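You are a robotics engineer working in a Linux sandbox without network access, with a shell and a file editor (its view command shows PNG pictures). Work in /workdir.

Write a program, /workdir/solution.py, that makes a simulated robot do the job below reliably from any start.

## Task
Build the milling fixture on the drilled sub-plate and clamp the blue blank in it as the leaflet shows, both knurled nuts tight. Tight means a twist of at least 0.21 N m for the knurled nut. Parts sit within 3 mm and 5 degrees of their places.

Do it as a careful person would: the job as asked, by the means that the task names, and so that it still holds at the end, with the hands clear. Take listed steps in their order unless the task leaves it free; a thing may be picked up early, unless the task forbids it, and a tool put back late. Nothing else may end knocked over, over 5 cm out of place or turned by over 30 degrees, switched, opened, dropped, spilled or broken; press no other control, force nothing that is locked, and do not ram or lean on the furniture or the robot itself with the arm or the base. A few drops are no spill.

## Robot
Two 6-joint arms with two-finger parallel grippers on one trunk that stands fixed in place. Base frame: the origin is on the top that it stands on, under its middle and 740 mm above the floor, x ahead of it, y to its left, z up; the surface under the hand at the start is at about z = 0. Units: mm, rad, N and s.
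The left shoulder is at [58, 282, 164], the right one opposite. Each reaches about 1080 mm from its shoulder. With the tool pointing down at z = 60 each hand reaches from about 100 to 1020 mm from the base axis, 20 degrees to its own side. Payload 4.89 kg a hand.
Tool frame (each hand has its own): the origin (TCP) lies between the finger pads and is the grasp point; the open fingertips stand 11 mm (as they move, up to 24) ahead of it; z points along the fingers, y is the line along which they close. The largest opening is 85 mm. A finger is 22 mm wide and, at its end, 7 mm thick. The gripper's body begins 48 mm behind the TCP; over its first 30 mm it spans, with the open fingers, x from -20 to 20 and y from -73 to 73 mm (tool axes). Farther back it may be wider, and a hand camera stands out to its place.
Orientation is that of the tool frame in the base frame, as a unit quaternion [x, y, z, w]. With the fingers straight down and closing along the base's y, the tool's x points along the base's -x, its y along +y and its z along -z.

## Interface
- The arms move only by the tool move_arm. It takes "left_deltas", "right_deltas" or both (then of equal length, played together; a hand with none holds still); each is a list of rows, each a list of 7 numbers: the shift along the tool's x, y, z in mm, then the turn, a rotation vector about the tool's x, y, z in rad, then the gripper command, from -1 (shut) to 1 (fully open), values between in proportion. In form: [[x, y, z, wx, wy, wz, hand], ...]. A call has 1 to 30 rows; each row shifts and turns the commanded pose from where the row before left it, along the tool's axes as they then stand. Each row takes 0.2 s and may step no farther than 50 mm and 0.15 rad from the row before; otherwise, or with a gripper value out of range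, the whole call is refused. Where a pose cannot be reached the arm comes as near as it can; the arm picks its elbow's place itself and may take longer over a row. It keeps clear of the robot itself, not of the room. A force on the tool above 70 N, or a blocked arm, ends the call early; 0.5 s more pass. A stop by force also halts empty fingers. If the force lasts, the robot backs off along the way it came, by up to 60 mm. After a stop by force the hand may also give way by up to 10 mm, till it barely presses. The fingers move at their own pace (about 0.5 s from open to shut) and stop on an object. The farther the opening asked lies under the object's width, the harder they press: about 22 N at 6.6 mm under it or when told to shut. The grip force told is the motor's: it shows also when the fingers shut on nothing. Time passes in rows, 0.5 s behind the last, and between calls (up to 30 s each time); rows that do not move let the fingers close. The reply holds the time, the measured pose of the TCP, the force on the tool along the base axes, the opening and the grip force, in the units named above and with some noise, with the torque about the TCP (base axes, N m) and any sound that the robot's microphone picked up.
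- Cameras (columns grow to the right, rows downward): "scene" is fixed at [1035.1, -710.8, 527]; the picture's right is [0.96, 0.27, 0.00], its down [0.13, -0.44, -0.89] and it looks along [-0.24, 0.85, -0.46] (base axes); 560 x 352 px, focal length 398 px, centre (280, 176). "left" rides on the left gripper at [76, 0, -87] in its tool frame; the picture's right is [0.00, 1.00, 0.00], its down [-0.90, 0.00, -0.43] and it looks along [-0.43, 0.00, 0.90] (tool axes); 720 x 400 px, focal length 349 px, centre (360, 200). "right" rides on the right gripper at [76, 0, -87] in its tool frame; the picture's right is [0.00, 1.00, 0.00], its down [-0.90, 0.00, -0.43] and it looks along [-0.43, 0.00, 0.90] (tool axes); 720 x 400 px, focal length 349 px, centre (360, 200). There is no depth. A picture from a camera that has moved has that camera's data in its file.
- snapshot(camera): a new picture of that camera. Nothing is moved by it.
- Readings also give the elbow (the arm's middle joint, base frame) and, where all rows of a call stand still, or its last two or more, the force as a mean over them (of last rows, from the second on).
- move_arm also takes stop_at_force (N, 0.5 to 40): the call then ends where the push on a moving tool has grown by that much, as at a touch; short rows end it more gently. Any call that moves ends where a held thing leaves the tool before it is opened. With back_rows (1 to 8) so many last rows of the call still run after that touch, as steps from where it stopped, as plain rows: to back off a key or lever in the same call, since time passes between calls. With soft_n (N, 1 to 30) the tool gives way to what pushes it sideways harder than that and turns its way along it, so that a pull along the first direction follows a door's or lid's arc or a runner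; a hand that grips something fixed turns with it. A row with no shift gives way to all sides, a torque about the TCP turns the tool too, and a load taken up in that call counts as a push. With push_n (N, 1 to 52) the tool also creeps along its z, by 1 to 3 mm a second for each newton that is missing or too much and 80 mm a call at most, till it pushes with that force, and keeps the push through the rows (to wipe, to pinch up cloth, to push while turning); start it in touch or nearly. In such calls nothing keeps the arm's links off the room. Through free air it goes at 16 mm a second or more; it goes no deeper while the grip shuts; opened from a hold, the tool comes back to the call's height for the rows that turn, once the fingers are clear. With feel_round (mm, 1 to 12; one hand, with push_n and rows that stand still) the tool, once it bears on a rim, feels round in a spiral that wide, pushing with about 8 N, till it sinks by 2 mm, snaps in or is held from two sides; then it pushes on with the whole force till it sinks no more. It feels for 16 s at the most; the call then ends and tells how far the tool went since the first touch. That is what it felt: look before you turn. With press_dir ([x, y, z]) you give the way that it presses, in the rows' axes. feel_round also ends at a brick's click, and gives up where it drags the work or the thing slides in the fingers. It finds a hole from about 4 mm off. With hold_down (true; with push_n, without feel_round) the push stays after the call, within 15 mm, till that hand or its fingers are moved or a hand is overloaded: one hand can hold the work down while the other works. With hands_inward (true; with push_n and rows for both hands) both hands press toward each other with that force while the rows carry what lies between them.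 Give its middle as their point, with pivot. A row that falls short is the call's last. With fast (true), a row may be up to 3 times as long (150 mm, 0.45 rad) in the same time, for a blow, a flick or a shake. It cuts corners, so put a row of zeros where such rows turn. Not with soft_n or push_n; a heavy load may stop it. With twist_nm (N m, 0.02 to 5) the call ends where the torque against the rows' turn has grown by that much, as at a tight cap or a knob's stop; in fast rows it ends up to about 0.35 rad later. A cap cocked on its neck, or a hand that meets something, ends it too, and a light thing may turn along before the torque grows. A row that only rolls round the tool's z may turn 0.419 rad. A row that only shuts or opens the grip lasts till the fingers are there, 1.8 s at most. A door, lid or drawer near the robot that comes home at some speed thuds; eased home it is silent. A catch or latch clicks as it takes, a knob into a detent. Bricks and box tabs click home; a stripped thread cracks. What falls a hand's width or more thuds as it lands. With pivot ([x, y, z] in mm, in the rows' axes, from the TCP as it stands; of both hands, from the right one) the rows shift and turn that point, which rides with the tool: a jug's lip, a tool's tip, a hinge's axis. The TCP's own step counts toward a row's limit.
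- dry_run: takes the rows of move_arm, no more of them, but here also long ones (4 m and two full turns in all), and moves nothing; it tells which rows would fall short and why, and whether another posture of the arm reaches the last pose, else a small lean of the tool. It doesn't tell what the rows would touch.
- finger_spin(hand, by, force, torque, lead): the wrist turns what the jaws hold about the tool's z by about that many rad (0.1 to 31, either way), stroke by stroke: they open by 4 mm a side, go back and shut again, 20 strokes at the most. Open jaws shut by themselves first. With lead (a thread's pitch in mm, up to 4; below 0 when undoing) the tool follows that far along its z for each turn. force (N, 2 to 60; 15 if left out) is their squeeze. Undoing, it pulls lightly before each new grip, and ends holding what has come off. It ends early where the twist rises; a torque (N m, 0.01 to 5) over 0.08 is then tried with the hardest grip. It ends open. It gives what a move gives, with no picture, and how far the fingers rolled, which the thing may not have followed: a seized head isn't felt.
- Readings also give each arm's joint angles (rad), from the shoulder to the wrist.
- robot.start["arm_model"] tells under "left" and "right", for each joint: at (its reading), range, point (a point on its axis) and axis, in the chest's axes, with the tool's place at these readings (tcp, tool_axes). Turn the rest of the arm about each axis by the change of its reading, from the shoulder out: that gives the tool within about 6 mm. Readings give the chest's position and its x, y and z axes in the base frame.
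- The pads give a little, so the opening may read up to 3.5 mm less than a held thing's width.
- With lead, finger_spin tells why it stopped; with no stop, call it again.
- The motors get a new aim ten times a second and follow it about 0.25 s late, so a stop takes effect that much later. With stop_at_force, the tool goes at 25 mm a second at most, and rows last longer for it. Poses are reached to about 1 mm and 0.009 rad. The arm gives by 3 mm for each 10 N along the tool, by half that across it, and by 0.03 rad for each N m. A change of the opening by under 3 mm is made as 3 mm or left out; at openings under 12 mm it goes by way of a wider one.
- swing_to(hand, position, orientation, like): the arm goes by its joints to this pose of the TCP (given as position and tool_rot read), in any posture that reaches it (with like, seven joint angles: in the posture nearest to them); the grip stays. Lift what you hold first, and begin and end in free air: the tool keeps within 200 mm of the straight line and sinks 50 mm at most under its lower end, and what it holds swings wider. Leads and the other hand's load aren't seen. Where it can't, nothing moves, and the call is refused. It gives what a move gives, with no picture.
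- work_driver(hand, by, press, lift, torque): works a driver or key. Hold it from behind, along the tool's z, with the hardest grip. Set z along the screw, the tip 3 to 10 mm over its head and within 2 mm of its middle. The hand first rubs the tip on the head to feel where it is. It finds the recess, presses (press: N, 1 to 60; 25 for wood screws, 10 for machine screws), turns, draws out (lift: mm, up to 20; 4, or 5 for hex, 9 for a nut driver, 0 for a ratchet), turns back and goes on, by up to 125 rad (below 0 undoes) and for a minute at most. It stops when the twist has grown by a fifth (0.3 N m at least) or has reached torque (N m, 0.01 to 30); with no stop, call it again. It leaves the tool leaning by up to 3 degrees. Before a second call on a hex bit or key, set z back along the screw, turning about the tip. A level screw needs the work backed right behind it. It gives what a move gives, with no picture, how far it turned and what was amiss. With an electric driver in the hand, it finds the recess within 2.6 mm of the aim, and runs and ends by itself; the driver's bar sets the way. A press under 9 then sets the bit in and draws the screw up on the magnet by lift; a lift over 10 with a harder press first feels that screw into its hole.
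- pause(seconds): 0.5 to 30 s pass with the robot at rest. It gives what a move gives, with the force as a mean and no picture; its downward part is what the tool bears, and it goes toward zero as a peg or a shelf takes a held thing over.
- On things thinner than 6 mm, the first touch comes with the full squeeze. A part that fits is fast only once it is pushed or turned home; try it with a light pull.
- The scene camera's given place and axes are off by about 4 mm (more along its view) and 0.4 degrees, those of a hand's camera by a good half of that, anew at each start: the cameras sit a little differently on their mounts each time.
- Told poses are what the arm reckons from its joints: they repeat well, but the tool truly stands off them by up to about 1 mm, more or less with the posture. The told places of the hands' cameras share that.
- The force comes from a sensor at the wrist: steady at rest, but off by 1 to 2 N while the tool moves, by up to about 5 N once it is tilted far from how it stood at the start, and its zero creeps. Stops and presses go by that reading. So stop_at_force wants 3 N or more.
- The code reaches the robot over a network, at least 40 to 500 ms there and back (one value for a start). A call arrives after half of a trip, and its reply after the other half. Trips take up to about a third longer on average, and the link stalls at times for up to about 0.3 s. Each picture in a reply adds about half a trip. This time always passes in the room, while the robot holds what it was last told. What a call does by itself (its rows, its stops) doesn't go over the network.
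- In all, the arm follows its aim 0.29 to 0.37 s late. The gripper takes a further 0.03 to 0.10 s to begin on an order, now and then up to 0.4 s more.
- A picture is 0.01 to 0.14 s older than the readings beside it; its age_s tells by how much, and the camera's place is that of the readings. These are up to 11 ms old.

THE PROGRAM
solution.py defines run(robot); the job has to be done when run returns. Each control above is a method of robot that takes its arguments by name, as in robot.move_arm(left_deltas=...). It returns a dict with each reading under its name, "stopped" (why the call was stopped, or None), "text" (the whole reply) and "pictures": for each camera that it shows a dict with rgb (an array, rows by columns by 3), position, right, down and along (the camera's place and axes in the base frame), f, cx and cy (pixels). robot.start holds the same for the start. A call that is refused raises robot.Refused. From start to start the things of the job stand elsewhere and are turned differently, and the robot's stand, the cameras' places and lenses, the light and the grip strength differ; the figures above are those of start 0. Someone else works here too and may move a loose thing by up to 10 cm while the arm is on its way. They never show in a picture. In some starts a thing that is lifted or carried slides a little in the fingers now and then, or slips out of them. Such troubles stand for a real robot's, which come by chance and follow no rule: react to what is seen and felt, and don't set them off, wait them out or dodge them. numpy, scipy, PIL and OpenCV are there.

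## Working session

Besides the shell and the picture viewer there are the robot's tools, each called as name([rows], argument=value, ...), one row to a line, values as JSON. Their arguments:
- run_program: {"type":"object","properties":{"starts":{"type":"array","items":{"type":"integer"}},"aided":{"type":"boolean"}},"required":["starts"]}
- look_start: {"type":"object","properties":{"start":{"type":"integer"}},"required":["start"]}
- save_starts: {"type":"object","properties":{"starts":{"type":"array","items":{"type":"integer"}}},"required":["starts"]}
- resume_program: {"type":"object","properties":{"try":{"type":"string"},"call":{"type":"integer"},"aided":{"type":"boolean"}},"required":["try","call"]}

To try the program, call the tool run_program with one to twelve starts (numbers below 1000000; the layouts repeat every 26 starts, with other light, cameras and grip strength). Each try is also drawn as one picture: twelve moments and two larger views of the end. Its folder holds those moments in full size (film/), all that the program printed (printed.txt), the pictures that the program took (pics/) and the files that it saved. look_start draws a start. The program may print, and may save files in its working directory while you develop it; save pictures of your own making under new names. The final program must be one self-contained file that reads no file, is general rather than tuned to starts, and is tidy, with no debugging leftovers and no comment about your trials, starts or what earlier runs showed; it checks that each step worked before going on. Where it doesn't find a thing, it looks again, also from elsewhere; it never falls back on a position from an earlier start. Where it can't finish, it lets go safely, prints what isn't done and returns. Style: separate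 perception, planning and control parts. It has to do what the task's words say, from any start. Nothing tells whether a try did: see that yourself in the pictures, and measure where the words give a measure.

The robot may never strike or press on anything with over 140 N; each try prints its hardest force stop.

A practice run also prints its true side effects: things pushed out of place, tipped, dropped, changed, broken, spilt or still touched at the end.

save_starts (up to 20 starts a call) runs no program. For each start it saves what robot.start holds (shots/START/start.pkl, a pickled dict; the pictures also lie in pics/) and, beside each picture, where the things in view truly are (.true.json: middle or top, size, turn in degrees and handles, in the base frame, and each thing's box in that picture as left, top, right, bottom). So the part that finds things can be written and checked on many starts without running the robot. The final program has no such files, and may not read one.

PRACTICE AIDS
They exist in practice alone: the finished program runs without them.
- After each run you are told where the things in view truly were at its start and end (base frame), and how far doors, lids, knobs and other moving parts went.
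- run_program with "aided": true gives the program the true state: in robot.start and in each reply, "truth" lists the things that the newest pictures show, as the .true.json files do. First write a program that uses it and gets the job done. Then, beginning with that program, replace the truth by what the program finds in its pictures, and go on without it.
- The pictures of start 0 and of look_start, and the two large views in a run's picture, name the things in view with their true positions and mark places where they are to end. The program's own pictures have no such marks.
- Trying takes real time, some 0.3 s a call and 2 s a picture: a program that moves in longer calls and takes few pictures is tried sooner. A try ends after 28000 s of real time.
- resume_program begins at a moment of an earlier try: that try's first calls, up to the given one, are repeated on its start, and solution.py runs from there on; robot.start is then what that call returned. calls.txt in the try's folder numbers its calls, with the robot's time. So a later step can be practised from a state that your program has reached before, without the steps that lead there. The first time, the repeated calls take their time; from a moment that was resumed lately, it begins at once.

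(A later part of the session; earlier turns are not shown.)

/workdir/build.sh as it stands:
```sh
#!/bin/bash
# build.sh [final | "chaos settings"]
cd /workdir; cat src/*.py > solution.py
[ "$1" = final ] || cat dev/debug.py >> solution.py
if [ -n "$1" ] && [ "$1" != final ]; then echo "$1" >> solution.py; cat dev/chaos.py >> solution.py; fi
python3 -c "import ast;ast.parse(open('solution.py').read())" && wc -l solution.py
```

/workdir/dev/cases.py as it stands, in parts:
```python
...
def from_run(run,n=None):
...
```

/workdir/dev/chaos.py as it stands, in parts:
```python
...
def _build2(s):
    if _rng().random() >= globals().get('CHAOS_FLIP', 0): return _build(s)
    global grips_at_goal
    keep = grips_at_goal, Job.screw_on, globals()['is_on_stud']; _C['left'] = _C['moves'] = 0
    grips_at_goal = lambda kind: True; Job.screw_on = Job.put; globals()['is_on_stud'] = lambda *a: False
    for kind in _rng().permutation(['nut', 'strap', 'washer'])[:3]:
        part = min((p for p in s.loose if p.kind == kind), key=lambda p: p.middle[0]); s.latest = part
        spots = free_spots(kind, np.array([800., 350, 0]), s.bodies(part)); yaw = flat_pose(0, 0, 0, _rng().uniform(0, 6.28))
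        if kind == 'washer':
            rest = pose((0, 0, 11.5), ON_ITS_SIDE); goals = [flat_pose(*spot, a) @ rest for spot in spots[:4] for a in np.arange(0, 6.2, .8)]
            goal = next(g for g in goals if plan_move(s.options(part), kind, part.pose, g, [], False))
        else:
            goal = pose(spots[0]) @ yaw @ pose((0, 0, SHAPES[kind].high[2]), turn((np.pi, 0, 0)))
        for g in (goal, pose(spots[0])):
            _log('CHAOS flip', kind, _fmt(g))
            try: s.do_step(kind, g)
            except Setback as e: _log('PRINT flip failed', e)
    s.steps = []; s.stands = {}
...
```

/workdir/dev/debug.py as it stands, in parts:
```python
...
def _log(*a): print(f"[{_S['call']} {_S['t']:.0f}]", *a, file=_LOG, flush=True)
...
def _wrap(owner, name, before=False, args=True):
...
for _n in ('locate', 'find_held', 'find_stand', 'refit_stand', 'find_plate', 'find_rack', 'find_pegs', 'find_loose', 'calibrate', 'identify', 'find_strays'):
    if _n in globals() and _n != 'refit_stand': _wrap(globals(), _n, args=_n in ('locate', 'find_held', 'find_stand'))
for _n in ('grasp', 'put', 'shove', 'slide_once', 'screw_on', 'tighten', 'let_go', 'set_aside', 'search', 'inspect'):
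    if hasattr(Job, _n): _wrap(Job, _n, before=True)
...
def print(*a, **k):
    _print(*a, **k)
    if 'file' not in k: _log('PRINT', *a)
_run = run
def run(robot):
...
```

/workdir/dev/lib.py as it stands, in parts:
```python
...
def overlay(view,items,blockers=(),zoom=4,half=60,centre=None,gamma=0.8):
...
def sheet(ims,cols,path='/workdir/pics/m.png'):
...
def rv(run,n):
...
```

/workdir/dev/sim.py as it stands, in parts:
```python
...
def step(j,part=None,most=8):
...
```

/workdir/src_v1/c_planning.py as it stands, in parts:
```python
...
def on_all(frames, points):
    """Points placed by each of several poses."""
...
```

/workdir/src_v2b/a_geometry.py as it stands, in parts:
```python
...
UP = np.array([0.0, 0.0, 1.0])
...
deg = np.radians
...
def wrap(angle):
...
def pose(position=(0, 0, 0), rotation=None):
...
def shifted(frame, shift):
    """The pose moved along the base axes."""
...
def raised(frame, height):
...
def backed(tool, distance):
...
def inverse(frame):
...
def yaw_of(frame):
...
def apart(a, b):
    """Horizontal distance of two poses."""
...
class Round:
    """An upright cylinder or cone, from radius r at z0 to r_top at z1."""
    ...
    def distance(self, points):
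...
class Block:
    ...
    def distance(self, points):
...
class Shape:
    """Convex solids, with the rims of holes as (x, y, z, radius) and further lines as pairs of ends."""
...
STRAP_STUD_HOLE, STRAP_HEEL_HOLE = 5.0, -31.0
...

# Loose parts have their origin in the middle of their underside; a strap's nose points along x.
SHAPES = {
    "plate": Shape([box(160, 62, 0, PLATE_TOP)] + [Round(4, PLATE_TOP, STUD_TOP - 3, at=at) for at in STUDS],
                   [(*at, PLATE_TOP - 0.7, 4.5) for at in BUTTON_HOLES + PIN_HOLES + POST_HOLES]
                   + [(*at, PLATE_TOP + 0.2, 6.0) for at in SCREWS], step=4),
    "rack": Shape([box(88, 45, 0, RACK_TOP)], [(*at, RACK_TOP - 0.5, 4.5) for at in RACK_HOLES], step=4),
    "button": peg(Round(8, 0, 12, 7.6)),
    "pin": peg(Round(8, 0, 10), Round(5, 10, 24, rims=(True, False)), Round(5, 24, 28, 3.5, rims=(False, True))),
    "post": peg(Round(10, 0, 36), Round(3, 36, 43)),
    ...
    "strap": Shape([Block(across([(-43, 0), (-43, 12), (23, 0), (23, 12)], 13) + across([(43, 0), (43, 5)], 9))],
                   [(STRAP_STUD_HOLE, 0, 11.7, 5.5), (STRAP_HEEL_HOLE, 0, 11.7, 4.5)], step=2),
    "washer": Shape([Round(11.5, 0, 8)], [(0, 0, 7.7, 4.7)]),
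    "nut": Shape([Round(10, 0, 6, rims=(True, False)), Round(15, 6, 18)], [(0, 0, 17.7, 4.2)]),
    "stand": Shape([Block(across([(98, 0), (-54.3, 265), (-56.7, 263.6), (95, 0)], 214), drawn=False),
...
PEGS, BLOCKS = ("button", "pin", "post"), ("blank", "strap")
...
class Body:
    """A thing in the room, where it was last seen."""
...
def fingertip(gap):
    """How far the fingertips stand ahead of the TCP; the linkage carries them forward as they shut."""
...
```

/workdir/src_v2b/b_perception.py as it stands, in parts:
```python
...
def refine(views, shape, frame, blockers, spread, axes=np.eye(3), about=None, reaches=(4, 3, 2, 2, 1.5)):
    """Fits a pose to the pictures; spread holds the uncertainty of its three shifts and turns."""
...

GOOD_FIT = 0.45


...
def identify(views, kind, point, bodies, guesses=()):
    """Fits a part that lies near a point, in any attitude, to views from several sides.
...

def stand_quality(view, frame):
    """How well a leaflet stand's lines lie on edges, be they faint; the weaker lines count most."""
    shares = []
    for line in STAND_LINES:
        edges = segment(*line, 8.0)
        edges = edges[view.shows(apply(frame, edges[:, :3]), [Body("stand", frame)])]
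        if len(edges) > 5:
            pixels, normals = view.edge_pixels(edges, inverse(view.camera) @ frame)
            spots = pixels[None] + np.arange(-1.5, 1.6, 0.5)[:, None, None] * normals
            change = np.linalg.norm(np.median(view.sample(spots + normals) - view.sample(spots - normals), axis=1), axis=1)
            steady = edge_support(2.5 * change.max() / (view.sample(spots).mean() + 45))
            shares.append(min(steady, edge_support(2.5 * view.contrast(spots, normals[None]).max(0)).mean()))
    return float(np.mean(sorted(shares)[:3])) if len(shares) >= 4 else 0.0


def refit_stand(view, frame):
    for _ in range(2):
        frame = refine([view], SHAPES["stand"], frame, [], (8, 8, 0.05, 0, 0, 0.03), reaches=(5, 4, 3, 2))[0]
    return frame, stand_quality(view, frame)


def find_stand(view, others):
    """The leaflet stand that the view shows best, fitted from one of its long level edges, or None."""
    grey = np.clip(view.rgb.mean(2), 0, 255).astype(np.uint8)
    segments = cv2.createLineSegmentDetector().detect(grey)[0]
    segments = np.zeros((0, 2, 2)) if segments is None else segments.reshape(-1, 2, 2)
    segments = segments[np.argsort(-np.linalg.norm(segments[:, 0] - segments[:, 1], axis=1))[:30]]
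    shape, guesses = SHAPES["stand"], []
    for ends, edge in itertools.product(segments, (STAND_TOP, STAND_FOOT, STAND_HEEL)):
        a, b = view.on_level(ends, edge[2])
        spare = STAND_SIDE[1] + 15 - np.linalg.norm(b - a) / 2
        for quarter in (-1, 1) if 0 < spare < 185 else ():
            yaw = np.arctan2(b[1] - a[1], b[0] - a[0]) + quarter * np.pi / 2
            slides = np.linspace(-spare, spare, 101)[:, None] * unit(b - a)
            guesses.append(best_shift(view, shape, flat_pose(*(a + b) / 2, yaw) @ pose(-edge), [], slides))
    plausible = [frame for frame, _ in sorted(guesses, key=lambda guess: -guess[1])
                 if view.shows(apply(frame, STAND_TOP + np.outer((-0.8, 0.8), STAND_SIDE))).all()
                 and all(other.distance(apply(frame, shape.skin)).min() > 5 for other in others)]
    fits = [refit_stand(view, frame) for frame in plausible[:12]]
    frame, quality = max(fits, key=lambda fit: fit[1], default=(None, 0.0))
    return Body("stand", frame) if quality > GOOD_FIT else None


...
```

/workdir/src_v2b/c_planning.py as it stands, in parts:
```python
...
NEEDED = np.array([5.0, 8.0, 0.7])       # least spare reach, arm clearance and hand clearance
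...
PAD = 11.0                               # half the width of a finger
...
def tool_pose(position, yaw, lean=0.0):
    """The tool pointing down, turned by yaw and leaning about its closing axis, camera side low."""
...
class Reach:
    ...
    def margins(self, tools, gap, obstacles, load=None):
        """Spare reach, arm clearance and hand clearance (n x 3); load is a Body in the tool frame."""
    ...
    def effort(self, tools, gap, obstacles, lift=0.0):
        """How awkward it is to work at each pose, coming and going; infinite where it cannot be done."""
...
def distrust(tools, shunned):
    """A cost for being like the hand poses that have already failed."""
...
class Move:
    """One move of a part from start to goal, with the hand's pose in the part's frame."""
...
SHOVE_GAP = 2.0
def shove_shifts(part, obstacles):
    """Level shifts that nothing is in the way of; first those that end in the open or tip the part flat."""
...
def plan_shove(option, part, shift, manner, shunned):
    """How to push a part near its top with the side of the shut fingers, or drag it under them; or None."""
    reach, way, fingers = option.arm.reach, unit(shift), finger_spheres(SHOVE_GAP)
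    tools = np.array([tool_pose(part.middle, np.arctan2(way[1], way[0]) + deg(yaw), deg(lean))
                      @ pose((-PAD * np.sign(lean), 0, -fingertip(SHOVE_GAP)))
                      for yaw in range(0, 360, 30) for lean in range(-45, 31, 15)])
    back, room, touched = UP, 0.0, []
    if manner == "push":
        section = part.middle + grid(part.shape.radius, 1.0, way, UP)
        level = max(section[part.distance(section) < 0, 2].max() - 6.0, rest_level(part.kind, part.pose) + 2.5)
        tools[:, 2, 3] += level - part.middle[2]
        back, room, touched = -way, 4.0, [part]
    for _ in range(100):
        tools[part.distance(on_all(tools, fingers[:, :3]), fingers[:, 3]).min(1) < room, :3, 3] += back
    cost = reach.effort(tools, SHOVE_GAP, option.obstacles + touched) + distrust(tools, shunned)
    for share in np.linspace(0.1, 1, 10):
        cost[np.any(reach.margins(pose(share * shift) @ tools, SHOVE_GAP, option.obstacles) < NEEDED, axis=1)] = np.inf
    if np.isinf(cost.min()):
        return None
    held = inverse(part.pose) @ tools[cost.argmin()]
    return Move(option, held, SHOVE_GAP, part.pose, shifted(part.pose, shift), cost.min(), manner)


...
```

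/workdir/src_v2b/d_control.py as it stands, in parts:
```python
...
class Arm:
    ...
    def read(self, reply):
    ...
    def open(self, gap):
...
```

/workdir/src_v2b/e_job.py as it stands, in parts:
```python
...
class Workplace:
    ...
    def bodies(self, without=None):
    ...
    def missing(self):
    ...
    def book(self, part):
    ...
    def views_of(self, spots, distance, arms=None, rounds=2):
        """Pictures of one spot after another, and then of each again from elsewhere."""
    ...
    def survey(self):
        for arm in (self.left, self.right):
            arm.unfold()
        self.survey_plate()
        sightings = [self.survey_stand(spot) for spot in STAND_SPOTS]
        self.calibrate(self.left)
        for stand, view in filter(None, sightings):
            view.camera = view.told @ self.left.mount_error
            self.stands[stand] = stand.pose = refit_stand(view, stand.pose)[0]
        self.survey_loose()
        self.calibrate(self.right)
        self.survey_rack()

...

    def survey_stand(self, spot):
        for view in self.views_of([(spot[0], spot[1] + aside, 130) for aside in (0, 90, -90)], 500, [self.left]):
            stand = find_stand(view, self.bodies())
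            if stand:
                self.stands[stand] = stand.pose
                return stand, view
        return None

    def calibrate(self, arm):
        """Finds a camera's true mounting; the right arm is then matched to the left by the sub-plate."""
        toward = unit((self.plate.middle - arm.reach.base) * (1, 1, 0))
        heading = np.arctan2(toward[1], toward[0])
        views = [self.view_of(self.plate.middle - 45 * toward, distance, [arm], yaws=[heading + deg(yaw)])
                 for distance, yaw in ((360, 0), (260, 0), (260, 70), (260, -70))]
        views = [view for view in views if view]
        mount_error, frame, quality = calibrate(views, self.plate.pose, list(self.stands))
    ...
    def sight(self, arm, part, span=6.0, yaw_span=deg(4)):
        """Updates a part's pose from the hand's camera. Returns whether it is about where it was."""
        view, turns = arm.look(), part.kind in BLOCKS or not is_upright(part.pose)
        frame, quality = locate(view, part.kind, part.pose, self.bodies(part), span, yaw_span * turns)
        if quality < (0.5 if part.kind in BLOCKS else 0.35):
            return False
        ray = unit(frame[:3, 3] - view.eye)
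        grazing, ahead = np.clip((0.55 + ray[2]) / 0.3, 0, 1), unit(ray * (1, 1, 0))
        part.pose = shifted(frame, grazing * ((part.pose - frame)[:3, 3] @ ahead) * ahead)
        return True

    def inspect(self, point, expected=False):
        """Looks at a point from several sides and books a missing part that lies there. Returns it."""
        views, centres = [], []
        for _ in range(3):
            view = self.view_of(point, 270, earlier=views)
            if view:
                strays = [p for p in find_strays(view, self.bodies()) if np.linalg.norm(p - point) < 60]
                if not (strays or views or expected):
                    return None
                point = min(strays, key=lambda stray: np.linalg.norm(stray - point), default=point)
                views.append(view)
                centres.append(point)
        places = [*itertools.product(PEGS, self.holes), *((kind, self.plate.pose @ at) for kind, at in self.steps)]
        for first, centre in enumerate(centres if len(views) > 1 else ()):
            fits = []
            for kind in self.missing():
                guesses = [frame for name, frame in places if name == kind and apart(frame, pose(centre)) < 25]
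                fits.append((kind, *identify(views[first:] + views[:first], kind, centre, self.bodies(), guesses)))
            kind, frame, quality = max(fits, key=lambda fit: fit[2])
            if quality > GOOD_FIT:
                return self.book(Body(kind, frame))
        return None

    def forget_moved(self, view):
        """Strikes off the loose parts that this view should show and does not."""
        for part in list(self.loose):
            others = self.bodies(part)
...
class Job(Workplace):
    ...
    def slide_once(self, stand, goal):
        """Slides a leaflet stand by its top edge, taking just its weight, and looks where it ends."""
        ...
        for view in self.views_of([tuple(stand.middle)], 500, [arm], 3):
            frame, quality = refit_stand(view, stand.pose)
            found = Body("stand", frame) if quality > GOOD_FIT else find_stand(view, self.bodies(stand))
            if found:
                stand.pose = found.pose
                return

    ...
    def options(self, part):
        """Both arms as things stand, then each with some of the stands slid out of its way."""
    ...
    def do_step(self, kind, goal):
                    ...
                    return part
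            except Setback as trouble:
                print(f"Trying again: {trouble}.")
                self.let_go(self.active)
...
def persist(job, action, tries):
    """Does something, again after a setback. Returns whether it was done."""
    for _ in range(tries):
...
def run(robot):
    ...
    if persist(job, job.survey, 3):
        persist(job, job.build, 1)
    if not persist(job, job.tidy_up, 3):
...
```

```bash
cd /workdir && export OMP_NUM_THREADS=1 && cat > /tmp/a.py <<'E'
exec(open('/workdir/dev/lib.py').read())
ims=[]
for n in (2,3,31):
    v=rv('025_start111',n); print(n,[(t['centre'],t['yaw']) for t in v.truth if 'leaflet' in t['name']])
    st=[b for b in v.bodies if b.kind=='stand']
    print([ (b.pose[:3,3],np.degrees(yaw_of(b.pose))) for b in st])
    if n==31:
        f,q=refit_stand(v,st[0].pose); print(f[:3,3],np.degrees(yaw_of(f)),q)
    ims.append(overlay(v,[(b.kind,b.pose) for b in v.bodies if b.kind in('stand','plate')],zoom=1,half=(360,200),centre=(360,200),gamma=1))
sheet(ims,2)
E
python3 /tmp/a.py
```

```text
2 []
[]
3 [([214.0, 110.0, 133.0], -90.0)]
[(array([623.92, -24.59,  -0.  ]), np.float64(-2.0203866197634617))]
31 [([619.0, -92.0, 133.0], 88.0)]
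[(array([620.92, -96.37,   0.  ]), np.float64(-2.3020165667837866)), (array([212.7 , 125.12,  -0.01]), np.float64(179.66558925916874))]
[618.87 -95.43   0.01] -2.408447081385961 0.0
```

View /workdir/pics/m.png

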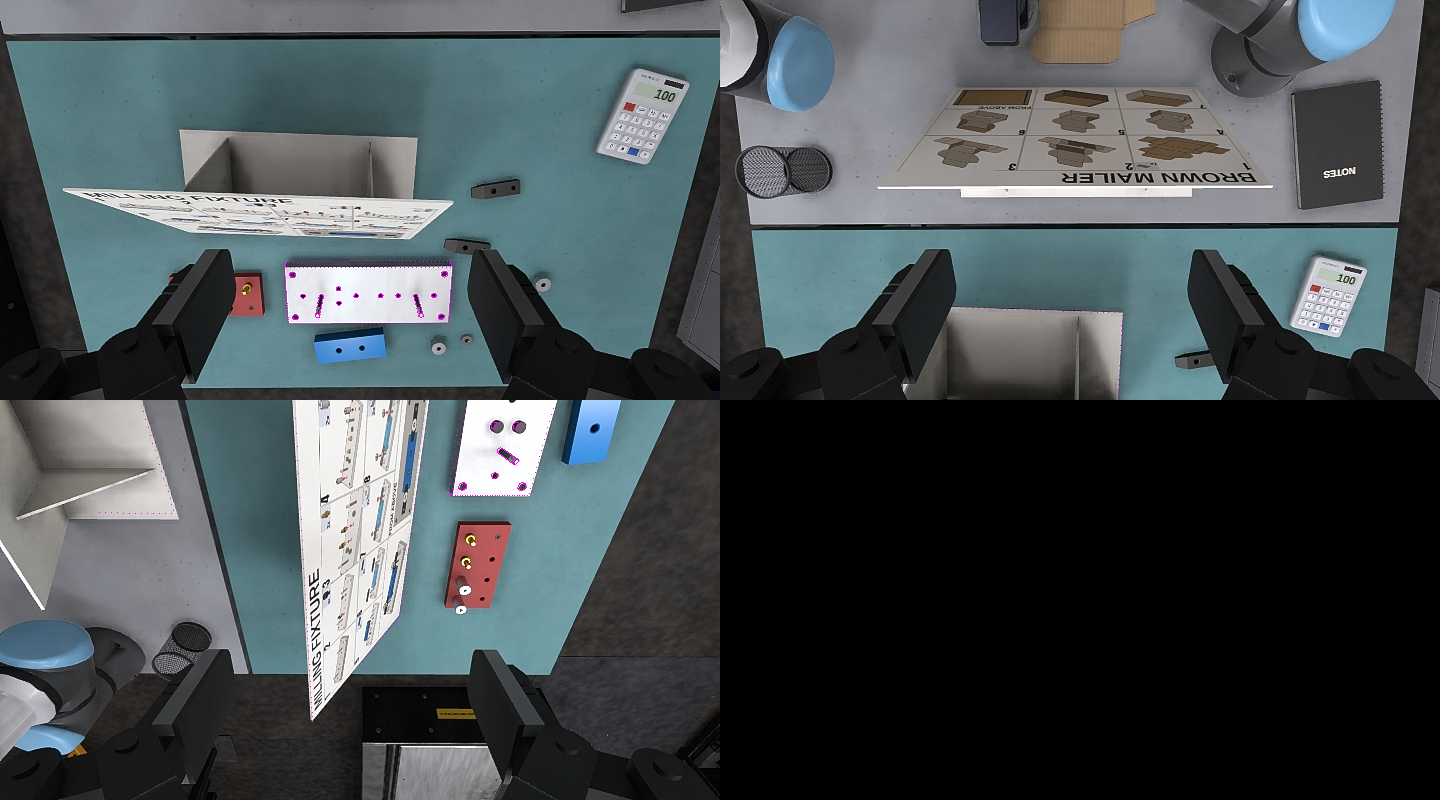

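```bash
cd /workdir && python3 - <<'E'
import re
def sub(f,a,b,n=1):
    s=open(f).read(); assert s.count(a)>=1,(f,a); open(f,'w').write(s.replace(a,b,n))
A,B,C,D,J=('src/'+n for n in ('a_geometry.py','b_perception.py','c_planning.py','d_control.py','e_job.py'))
# shapes
sub(A,'''Round(5, 10, 24, rims=(True, False)), Round(5, 24, 28, 3.5, rims=(False, True))),''','''Round(5, 10, 23, rims=(True, False)), Round(5, 23, 28, 3, rims=(False, True))),''')
sub(A,'''                   [(STRAP_STUD_HOLE, 0, 11.7, 5.5), (STRAP_HEEL_HOLE, 0, 11.7, 4.5)], step=2),
    "washer": Shape([Round(11.5, 0, 8)], [(0, 0, 7.7, 4.7)]),
    "nut": Shape([Round(10, 0, 6, rims=(True, False)), Round(15, 6, 18)], [(0, 0, 17.7, 4.2)]),''',
'''                   through(STRAP_STUD_HOLE, 5.5, 12) + through(STRAP_HEEL_HOLE, 4.5, 12), step=2),
    "washer": Shape([Round(11.5, 0, 8)], through(0, 4.7, 8)),
    "nut": Shape([Round(9, 0, 6, rims=(True, False)), Round(14.7, 6, 18)], through(0, 4.2, 18)),''')
sub(A,'''# Loose parts have their origin''','''def through(x, radius, height):
    """Both rims of a hole through a part."""
    return [(x, 0, z, radius) for z in (0.3, height - 0.3)]


# Loose parts have their origin''')
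# stands
sub(B,'''def stand_quality(view, frame):''','''def stand_quality(view, frame, least_lines):''')
sub(B,'''if len(shares) >= 4 else 0.0''','''if len(shares) >= least_lines else 0.0''')
sub(B,'''def refit_stand(view, frame):
    for _ in range(2):
        frame = refine([view], SHAPES["stand"], frame, [], (8, 8, 0.05, 0, 0, 0.03), reaches=(5, 4, 3, 2))[0]
    return frame, stand_quality(view, frame)
''','''def refit_stand(views, frame, least_lines=3):
    """Fits a stand that is about at this pose. Returns its pose and the fit's quality in the worst view."""
    for _ in range(2):
        frame = refine(views, SHAPES["stand"], frame, [], (8, 8, 0.05, 0, 0, 0.03), reaches=(5, 4, 3, 2))[0]
    return frame, min(stand_quality(view, frame, least_lines) for view in views)
''')
sub(B,'''fits = [refit_stand(view, frame) for frame in plausible[:12]]''','''fits = [refit_stand([view], frame, 4) for frame in plausible[:12]]''')
sub(J,'''        for stand, view in filter(None, sightings):
            view.camera = view.told @ self.left.mount_error
            self.stands[stand] = stand.pose = refit_stand(view, stand.pose)[0]
''','''        for stand, views in filter(None, sightings):
            for view in views:
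                view.camera = view.told @ self.left.mount_error
            self.stands[stand] = stand.pose = refit_stand(views, stand.pose)[0]
''')
sub(J,'''    def survey_stand(self, spot):
        for view in self.views_of([(spot[0], spot[1] + aside, 130) for aside in (0, 90, -90)], 500, [self.left]):
            stand = find_stand(view, self.bodies())
            if stand:
                self.stands[stand] = stand.pose
                return stand, view
        return None
''','''    def survey_stand(self, spot):
        """Looks for a stand until two views agree on it. Returns it with the views that show it, or None."""
        views, stands, best = [], [], (None, [])
        for view in self.views_of([(spot[0], spot[1] + aside, 130) for aside in (0, 90, -90)], 500, [self.left]):
            views.append(view)
            stands += filter(None, [find_stand(view, self.bodies())])
            showing = [(stand, [v for v in views if refit_stand([v], stand.pose)[1] > GOOD_FIT]) for stand in stands]
            best = max([best, *showing], key=lambda pair: len(pair[1]))
            if len(best[1]) > 1:
                break
        if best[0] is None:
            return None
        self.stands[best[0]] = best[0].pose
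        return best
''')
sub(J,'''            frame, quality = refit_stand(view, stand.pose)
            found = Body("stand", frame) if quality > GOOD_FIT else find_stand(view, self.bodies(stand))
            if found:
''','''            frame, quality = refit_stand([view], stand.pose)
            found = Body("stand", frame) if quality > GOOD_FIT else find_stand(view, self.bodies(stand))
            if found and abs(wrap(yaw_of(found.pose) - yaw_of(stand.pose))) < deg(45):
''')
# thresholds
sub(J,'''if quality < (0.5 if part.kind in BLOCKS else 0.35):''','''if quality < (0.42 if part.kind in BLOCKS else 0.27):''')
sub(J,'''        for first, centre in enumerate(centres if len(views) > 1 else ()):
            fits = []
            for kind in self.missing():
                guesses = [frame for name, frame in places if name == kind and apart(frame, pose(centre)) < 25]
                fits.append((kind, *identify(views[first:] + views[:first], kind, centre, self.bodies(), guesses)))
            kind, frame, quality = max(fits, key=lambda fit: fit[2])
            if quality > GOOD_FIT:
                return self.book(Body(kind, frame))
        return None
''','''        fits = []
        for first, centre in enumerate(centres if len(views) > 1 else ()):
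            for kind in self.missing():
                guesses = [frame for name, frame in places if name == kind and apart(frame, pose(centre)) < 25]
                fits.append((kind, *identify(views[first:] + views[:first], kind, centre, self.bodies(), guesses)))
            if any(quality > GOOD_FIT for _, _, quality in fits):
                break
        for kind, frame, quality in sorted(fits, key=lambda fit: -fit[2]):
            if quality > (GOOD_FIT if kind in BLOCKS else FAIR_FIT):
                return self.book(Body(kind, frame))
        return None
''')
sub(B,'''GOOD_FIT = 0.45
''','''GOOD_FIT, FAIR_FIT = 0.45, 0.33       # small shiny parts that lie on their sides often fit no better than fairly
''')
sub('dev/chaos.py','lambda kind: True','lambda kind: np.True_')
E
grep -n "CHAOS\|identify" runs/025_start105/log.txt | head; cat dev/mc.py; cat dev/mc2
```

```text
43:[137 273] CHAOS drop pin 13 17
45:[140 281] !! put CHAOS drop
46:[140 281] PRINT Trying again: CHAOS drop.
54:[157 307]    identify => ([796.7  86.4  35. ]y19.7t0.0 0.82) (v27 v28 v29)pin mid[796.7  86.4  43.5]TRUTH [796.0, 85.0, 44.0] y128.0 t0 z[24.0, 64.0] 4.7s
107:[321 685] CHAOS drop blank 5 11
109:[324 692] !! put CHAOS drop
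110:[324 692] PRINT Trying again: CHAOS drop.
118:[341 717]    identify => ([880.6 127.3  23.9]y94.4t0.0 0.76) (v49 v50 v51)blank mid[880.6 127.3  35.9]TRUTH [881.0, 127.0, 36.0] y94.0 t0 z[24.0, 48.0] 10.0s
128:[362 772]    identify => ([934.3 139.6  -0.1]y89.6t0.0 0.77) (v53 v54 v55)blank mid[934.3 139.6  11.9]TRUTH [934.0, 139.0, 12.0] y89.0 t0 z[0.0, 24.0] 13.9s
149:[413 894] CHAOS drop strap 31 37
# Monte-Carlo of dropped parts: mc.py seed0 count [kinds]
exec(open('/workdir/dev/cases.py').read())
LAY=[0,1,2,3,4,5,6,7,8,9,10,12]
def gaps(shape,frames,bodies):
    pts=on_all(frames,shape.skin); g=pts[...,2].min(1)
    for b in bodies:
        g=np.minimum(g,b.distance(pts,horizon=10.).min(1))
        sk=apply(b.pose,b.shape.skin); sk=sk[np.linalg.norm(sk[:,:2]-frames[0,:2,3],axis=1)<shape.radius*1.5+10]
        if len(sk):
            loc=(sk[None]-frames[:,None,:3,3])@frames[:,:3,:3]; g=np.minimum(g,shape.distance(loc.reshape(-1,3)).reshape(len(frames),-1).min(1))
    return g
COM=dict(button=(0,0,3.6),pin=(0,0,7),post=(0,0,17),blank=(0,0,12),strap=(-3,0,6),washer=(0,0,4),nut=(0,0,10.5))
def settle(kind,frame,bodies,rng):
    shape=SHAPES[kind]; com=np.array(COM[kind],float); xy0=apply(frame,com)[:2]
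    bodies=[b for b in bodies if b.distance(np.array([[*xy0,20.]]),horizon=200.)[0]<shape.radius+70]
    def land(F,n):
        for _ in range(n):
            g=gaps(shape,F,bodies); F[:,2,3]-=np.where(g<0,2*g,g)
        return F,gaps(shape,F,bodies)
    frame=land(frame[None].copy(),30)[0][0]; best=1e9
    for it in range(46):
        s=0.93**it; V=rng.normal(0,1,(30,6))*[3,3,0,.12,.12,.04]*s*rng.choice([.2,1],(30,6)); V[0]=0
        F,g=land(np.array([raised(nudged(frame,v,about=apply(frame,com)),2*s) for v in V]),4)
        c=on_all(F,com[None])[:,0]; e=c[:,2]+0.45*np.linalg.norm(c[:,:2]-apply(frame,com)[:2],axis=1)+99*(g<-.3)
        frame=F[e.argmin()]
    return standard(kind,frame)
def scenario(seed,kinds=None):
    rng=np.random.default_rng(seed); j=fake(LAY[seed%12]); ks=[i for i,(k,_) in enumerate(STEPS) if not kinds or k in kinds]; k=ks[rng.integers(len(ks))]
    for i in range(k+1):
        kind,place=j.steps[0]; goal=j.plate.pose@place; part=min((b for b in j.loose if b.kind==kind),key=lambda b:apart(b.pose,goal))
        if i<k: part.pose=goal; j.loose.remove(part); j.placed.append(part); j.steps.pop(0)
    src=part.pose if kind!='blank' else flat_pose(rng.uniform(900,950),rng.uniform(0,280),0,np.pi/2+rng.normal(0,.3))
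    while True:
        a=rng.uniform(); xy=src[:2,3]*(1-a)+goal[:2,3]*a+rng.normal(0,12 if kind in BLOCKS else 30,2)
        R=turn((0,0,yaw_of(src)+a*wrap(yaw_of(goal)-yaw_of(src))+rng.normal(0,.2)))@turn(rng.normal(0,.15,3))
        if kind in PEGS or rng.uniform()<(.1 if kind=='blank' else .3): R=Rotation.random(random_state=rng).as_matrix()
        part.pose=settle(kind,pose((*xy,190),R),j.bodies(part),rng)
        sq=squared(kind,part.pose)
        if np.linalg.norm(turn_vector(sq[:3,:3].T@part.pose[:3,:3]))<deg(3): part.pose=lowered(part.shape,sq,j.bodies(part))
        if not(kind in PEGS and part.pose[2,2]>.9) and not (kind in('pin','post') and part.pose[2,2]<-.9) and part.middle[0]>690-60*(kind=='strap'): return j,part
def resettle(j,part):
    if part.kind not in PEGS and abs(part.pose[2,2])<.2 and abs(j._way@part.pose[:3,2])>.95: part.pose=raised(turned_in_place(part.kind,part.pose,turn(np.cross(UP,j._way)*1.5)@part.pose[:3,:3]),5.)
    part.pose=settle(part.kind,raised(part.pose,3.0),j.bodies(part),np.random.default_rng(1)); sq=squared(part.kind,part.pose,deg(3))
    return lowered(part.shape,sq,j.bodies(part))
def desc(part): return f"{part.kind} {part.middle.round().astype(int).tolist()} y{np.degrees(yaw_of(part.pose)):.0f} up{part.pose[2,:3].round(2).tolist()}"
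if __name__=='__main__' and sys.argv[0].endswith('mc.py'):
    seeds=range(int(sys.argv[1]),int(sys.argv[1])+int(sys.argv[2])) if ',' not in sys.argv[1] else map(int,filter(None,sys.argv[1].split(',')))
    for seed in seeds:
        j,part=scenario(seed,[a for a in sys.argv[2:] if a.isalpha()]); print(seed,desc(part),'::',step(j,part).split(': ')[1],flush=True)
#!/bin/bash
# mc2 "args1" "args2"
cd /workdir; export OMP_NUM_THREADS=1 OPENBLAS_NUM_THREADS=1
(timeout ${T:-560} python3 dev/mc.py $1 > /tmp/m1.txt 2>&1 &  timeout ${T:-560} python3 dev/mc.py $2 > /tmp/m2.txt 2>&1; wait)
cat /tmp/m1.txt /tmp/m2.txt | sed 's/ c[0-9.]* / /g; s/, /,/g; s/-0\.0\([],]\)/0\1/g; s/\.0\([],]\)/\1/g; s/ -> [a-z]* / ->/g; s/\[835,110,36\]t0/G/; s/ [0-9]s//g' | grep -E "${G:-.}" | cut -c1-${W:-260}
```

```bash
cd /workdir && export OMP_NUM_THREADS=1 && python3 - <<'E'
def sub(f,a,b,n=1):
    s=open(f).read(); assert s.count(a)>=1,(f,a); open(f,'w').write(s.replace(a,b,n))
C='src/c_planning.py'
sub(C,'''    tools = np.array([tool_pose(part.middle, np.arctan2(way[1], way[0]) + deg(yaw), deg(lean))
                      @ pose((-PAD * np.sign(lean), 0, -fingertip(SHOVE_GAP)))
                      for yaw in range(0, 360, 30) for lean in range(-45, 31, 15)])
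''','''    offsets = np.outer((0, -7, 7), np.cross(UP, way)) if manner == "push" else np.outer((0, 5, 9), way)
    choices = list(itertools.product(offsets, deg(np.arange(0, 360, 30)), deg(np.arange(-45, 31, 15))))
    tools = np.array([tool_pose(part.middle + offset, np.arctan2(way[1], way[0]) + yaw, lean)
                      @ pose((-PAD * np.sign(lean), 0, -fingertip(SHOVE_GAP))) for offset, yaw, lean in choices])
''')
sub(C,'''    for _ in range(100):
        tools[part.distance(on_all(tools, fingers[:, :3]), fingers[:, 3]).min(1) < room, :3, 3] += back
    cost = reach.effort(tools, SHOVE_GAP, option.obstacles + touched) + distrust(tools, shunned)
    for share in np.linspace(0.1, 1, 10):
        cost[np.any(reach.margins(pose(share * shift) @ tools, SHOVE_GAP, option.obstacles) < NEEDED, axis=1)] = np.inf
    if np.isinf(cost.min()):
        return None
    held = inverse(part.pose) @ tools[cost.argmin()]
    return Move(option, held, SHOVE_GAP, part.pose, shifted(part.pose, shift), cost.min(), manner)
''','''    close = np.arange(len(tools))
    while len(close):
        close = close[part.distance(on_all(tools[close], fingers[:, :3]), fingers[:, 3]).min(1) < room]
        tools[close, :3, 3] += back
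    cost = reach.effort(tools, SHOVE_GAP, option.obstacles + touched) + distrust(tools, shunned)
    cost += [0.25 * np.linalg.norm(offset) for offset, _, _ in choices]
    for best in np.argsort(cost)[:np.isfinite(cost).sum()]:
        along = [shifted(tools[best], share * shift) for share in np.linspace(0.1, 1, 10)]
        if np.all(reach.margins(along, SHOVE_GAP, option.obstacles) >= NEEDED):
            return Move(option, inverse(part.pose) @ tools[best], SHOVE_GAP, part.pose, shifted(part.pose, shift),
                        cost[best], manner)
    return None
''')
E
cat > /tmp/a.py <<'E'
exec(open('/workdir/dev/mc.py').read().split("if __name__=='__main__' and sys.argv[0].endswith('mc.py')")[0])
run,kind,at=sys.argv[1],sys.argv[2],list(map(float,sys.argv[3:6]))
j=from_run(run); print([k for k,_ in j.steps],j.missing())
if not j.missing(): j.loose.remove(min((b for b in j.loose if b.kind==kind),key=lambda b:apart(b.pose,pose(at))))
p=Body(kind,pose(at)); j.loose.append(p); print(step(j,p))
E
(python3 /tmp/a.py 025_start105 washer 854 225 24 & python3 /tmp/a.py 025_start116 nut 816 210 24; wait)
```

```text
['nut'] Counter({'nut': 1})
nut: DRAG l -15 [-83, 34] 7s -> nut [733, 244, 9] y0 up[0.0, 0.0, 1.0] | l c4.0 w30 0>0 [835, 202, 80]t0 1s
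['washer', 'nut', 'nut'] Counter({'washer': 1})
washer: NONE
```

```bash
cd /workdir && export OMP_NUM_THREADS=1 && cat > /tmp/b.py <<'E'
exec(open('/workdir/dev/mc.py').read().split("if __name__=='__main__' and sys.argv[0].endswith('mc.py')")[0])
j=from_run('025_start105'); p=Body('washer',pose((854,225,24))); j.loose.append(p)
print([(b.kind,b.pose[:3,3]) for b in j.placed[-4:]], j.plate.pose[:3,3])
sh=shove_shifts(p,j.bodies(p)); print(len(sh),np.array(sh[:5]))
o=j.options(p); print([(x.arm.side,len(x.slides)) for x in o])
r=j.left.reach
for off in (5,9,12):
  for yaw in (0,90):
    for lean in (-15,0,15):
        t=tool_pose((854+off,225,32),deg(yaw),deg(lean))@pose((-PAD*np.sign(lean),0,-fingertip(2.)))
        print(off,yaw,lean,r.margins([t,raised(t,6),backed(t,20),backed(t,55)],2.,j.bodies(p)).T.round(1).tolist())
E
python3 /tmp/b.py
```

```text
[('blank', array([835.11, 110.96,  36.  ])), ('strap', array([835.44,  13.96,  60.  ])), ('strap', array([834.79, 207.96,  60.  ])), ('washer', array([835.42,  18.96,  72.  ]))] [835.11 110.96  -0.  ]
22 [[ 34.44  83.15   0.  ]
 [ 83.15  34.44   0.  ]
 [ 90.     0.     0.  ]
 [ 83.15 -34.44   0.  ]
 [ -0.   -30.     0.  ]]
[('right', 0), ('left', 0), ('left', 1), ('left', 1), ('left', 2)]
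5 0 -15 [[29.4, 28.2, 20.5, 3.8], [-44.4, -43.9, -48.7, -44.7], [-3.3, -5.1, -3.4, 18.6]]
5 0 0 [[92.9, 91.8, 89.0, 80.7], [2.3, 3.5, 6.3, 12.2], [-3.0, 0.2, 0.2, 15.0]]
5 0 15 [[151.6, 150.6, 153.3, 155.0], [25.6, 27.3, 30.9, 38.2], [-4.6, 1.4, 0.4, 12.5]]
5 90 -15 [[105.9, 104.8, 103.0, 96.6], [3.7, 5.1, 7.8, 12.5], [-4.4, -3.3, -3.3, 13.2]]
5 90 0 [[92.9, 91.8, 89.0, 80.7], [2.3, 3.5, 6.3, 12.2], [-3.2, -3.2, -3.2, 15.0]]
5 90 15 [[77.6, 76.5, 72.3, 61.8], [-2.6, -1.5, 0.6, 4.9], [-4.5, -3.2, -3.2, 12.8]]
9 0 -15 [[25.6, 24.4, 16.6, -0.0], [-48.4, -48.1, -48.1, -43.7], [-0.8, -1.1, -0.1, 20.5]]
9 0 0 [[89.1, 87.9, 85.1, 76.9], [-0.3, 0.9, 3.6, 9.4], [-1.7, 3.6, 4.2, 15.3]]
9 0 15 [[147.7, 146.7, 149.5, 151.1], [23.6, 25.2, 30.1, 31.2], [-3.5, 1.8, 4.4, 13.1]]
9 90 -15 [[102.0, 100.9, 99.1, 92.7], [1.3, 2.6, 5.6, 10.4], [-2.1, 0.7, 0.7, 15.0]]
9 90 0 [[89.1, 87.9, 85.1, 76.9], [-0.3, 0.9, 3.6, 9.4], [-1.1, 0.8, 0.8, 16.7]]
9 90 15 [[73.8, 72.7, 68.5, 58.1], [-5.4, -4.3, -2.3, 1.7], [-2.2, 0.8, 0.8, 15.0]]
12 0 -15 [[22.7, 21.5, 13.7, -2.9], [-50.0, -50.3, -44.5, -43.6], [1.7, 1.4, 2.9, 21.9]]
12 0 0 [[86.2, 85.0, 82.2, 74.1], [-2.3, -1.1, 1.6, 7.3], [0.4, 5.0, 7.2, 16.7]]
12 0 15 [[144.8, 143.8, 146.6, 148.3], [22.0, 23.7, 29.8, 33.1], [-1.4, 3.2, 7.4, 13.5]]
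12 90 -15 [[99.0, 97.9, 96.1, 89.8], [-0.6, 0.7, 3.7, 8.7], [-0.1, 3.7, 3.7, 16.6]]
12 90 0 [[86.2, 85.0, 82.2, 74.1], [-2.3, -1.1, 1.6, 7.3], [0.0, 3.8, 3.8, 18.0]]
12 90 15 [[70.9, 69.9, 65.7, 55.3], [-7.6, -6.5, -4.5, -0.7], [-0.1, 2.2, 3.8, 16.5]]
```

```bash
cd /workdir && export OMP_NUM_THREADS=1 && python3 - <<'E'
def sub(f,a,b,n=1):
    s=open(f).read(); assert s.count(a)>=1,(f,a); open(f,'w').write(s.replace(a,b,n))
C='src/c_planning.py'
sub(C,'''np.outer((0, 5, 9), way)
    choices = list(itertools.product(offsets, deg(np.arange(0, 360, 30)), deg(np.arange(-45, 31, 15))))
''','''np.outer((0, 5, 9, 13), way)
    choices = [(offset, deg(yaw), deg(lean)) for offset in offsets for yaw in range(0, 360, 30)
               for lean in range(-45, 31, 15) if lean == 0 or np.linalg.norm(offset) < 10]
''')
E
(python3 /tmp/a.py 025_start105 washer 854 225 24 & python3 /tmp/a.py 025_start105 washer 817 222 24; wait); G="NONE|LOOP|NOROUTE|DRAG|PUSH|Error" T=400 dev/mc2 "1000 40 washer nut" "1100 40 washer nut"; wc -l /tmp/m1.txt /tmp/m2.txt
```

```text
['washer', 'nut', 'nut'] Counter({'washer': 1})
washer: DRAG l -45 [-90, 0] 3s -> washer [727, 222, 4] y0 up[0.0, 0.0, 1.0] | l c4.7 w23 0>-0 [835, 203, 72]t0 1s
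['washer', 'nut', 'nut'] Counter({'washer': 1})
washer: DRAG l 0 [60, 0] 13s -> washer [914, 225, 4] y0 up[0.0, 0.0, 1.0] | l c4.6 w23 0>-0 [835, 203, 72]t0 1s
1005 washer [806,209,28] y117 up[0,0,1] :: DRAG l 0 [-86,27] ->[720,236,4] y117 up[0,0,1] | l w23 0>0 [835,202,72]t0
1023 washer [862,195,31] y-100 up[0.31,0,0.95] :: DRAG l -15 [76,-48] ->[939,147,4] y-97 up[0,0,1] | l w23 8>8 [835,202,72]t0
1100 washer [949,380,12] y90 up[1,0,0] :: PUSH l -15 [0,60] 25s ->[949,440,4] y90 up[0,0,1] | l w23 -0>0 [835,202,72]t0
1106 washer [863,211,28] y121 up[0,0,1] :: DRAG l -0 [77,46] ->[940,257,4] y121 up[0,0,1] | l w23 -0>0 [835,202,72]t0
1115 washer [937,101,12] y-121 up[1,0,0] :: PUSH l -30 [15,26] 32s ->[952,127,4] y62 up[0,0,1] | l w23 -30>-30 [835,18,72]t0
1128 nut [880,158,37] y37 up[0.73,0,0.68] :: DRAG l -15 [59,-9] ->[940,149,13] y31 up[0.73,0,0.68] | l w30 10>-38 [825,320,0]t0 S1 | l w30 0>0 [835,18,80]t0
  38 /tmp/m1.txt
  37 /tmp/m2.txt
  75 total
```

```bash
cd /workdir && python3 - <<'E'
def sub(f,a,b,n=1):
    s=open(f).read(); assert s.count(a)>=1,(f,a); open(f,'w').write(s.replace(a,b,n))
J='src/e_job.py'
sub(J,'''    """Does something, again after a setback. Returns whether it was done."""''','''    """Does something; whatever goes wrong, empties the hand and tries again. Returns whether it was done."""''')
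sub(J,'''        except Setback as trouble:
            print(f"Setback: {trouble}.")''','''        except Exception as trouble:
            print(f"Setback: {trouble}.")''')
sub(J,'persist(job, job.build, 1)','persist(job, job.build, 2)')
s=open('dev/debug.py').read()
s=s.replace("    if 'file' not in k: _log('PRINT', *a)","    if 'file' not in k: _log('PRINT', *a)\n    if sys.exc_info()[0] not in (None, Setback, RuntimeError) and 'file' not in k: _log(_tb.format_exc())")
s=s.replace("    if _n in globals() and _n != 'refit_stand': _wrap(globals(), _n, args=_n in ('locate', 'find_held', 'find_stand'))","    if _n in globals() and _n != 'refit_stand': _wrap(globals(), _n, args=_n in ('locate', 'find_held', 'find_stand'))\n_wrap(Job, 'survey_stand', args=False)")
open('dev/debug.py','w').write(s)
E
./build.sh "CHAOS_DROPS=4; CHAOS_MOVES=1; CHAOS_SEED=0; CHAOS_MOVE_P=0.1; CHAOS_FLIP=0.25; CHAOS_AGAIN=0; CHAOS_FROM=dict(blank=.3,strap=.5,washer=.6,nut=.6); CHAOS_P=dict(button=.15,pin=.3,post=.25,blank=.4,strap=.5,washer=.5,nut=.6)"
```

```text
2242 solution.py
```

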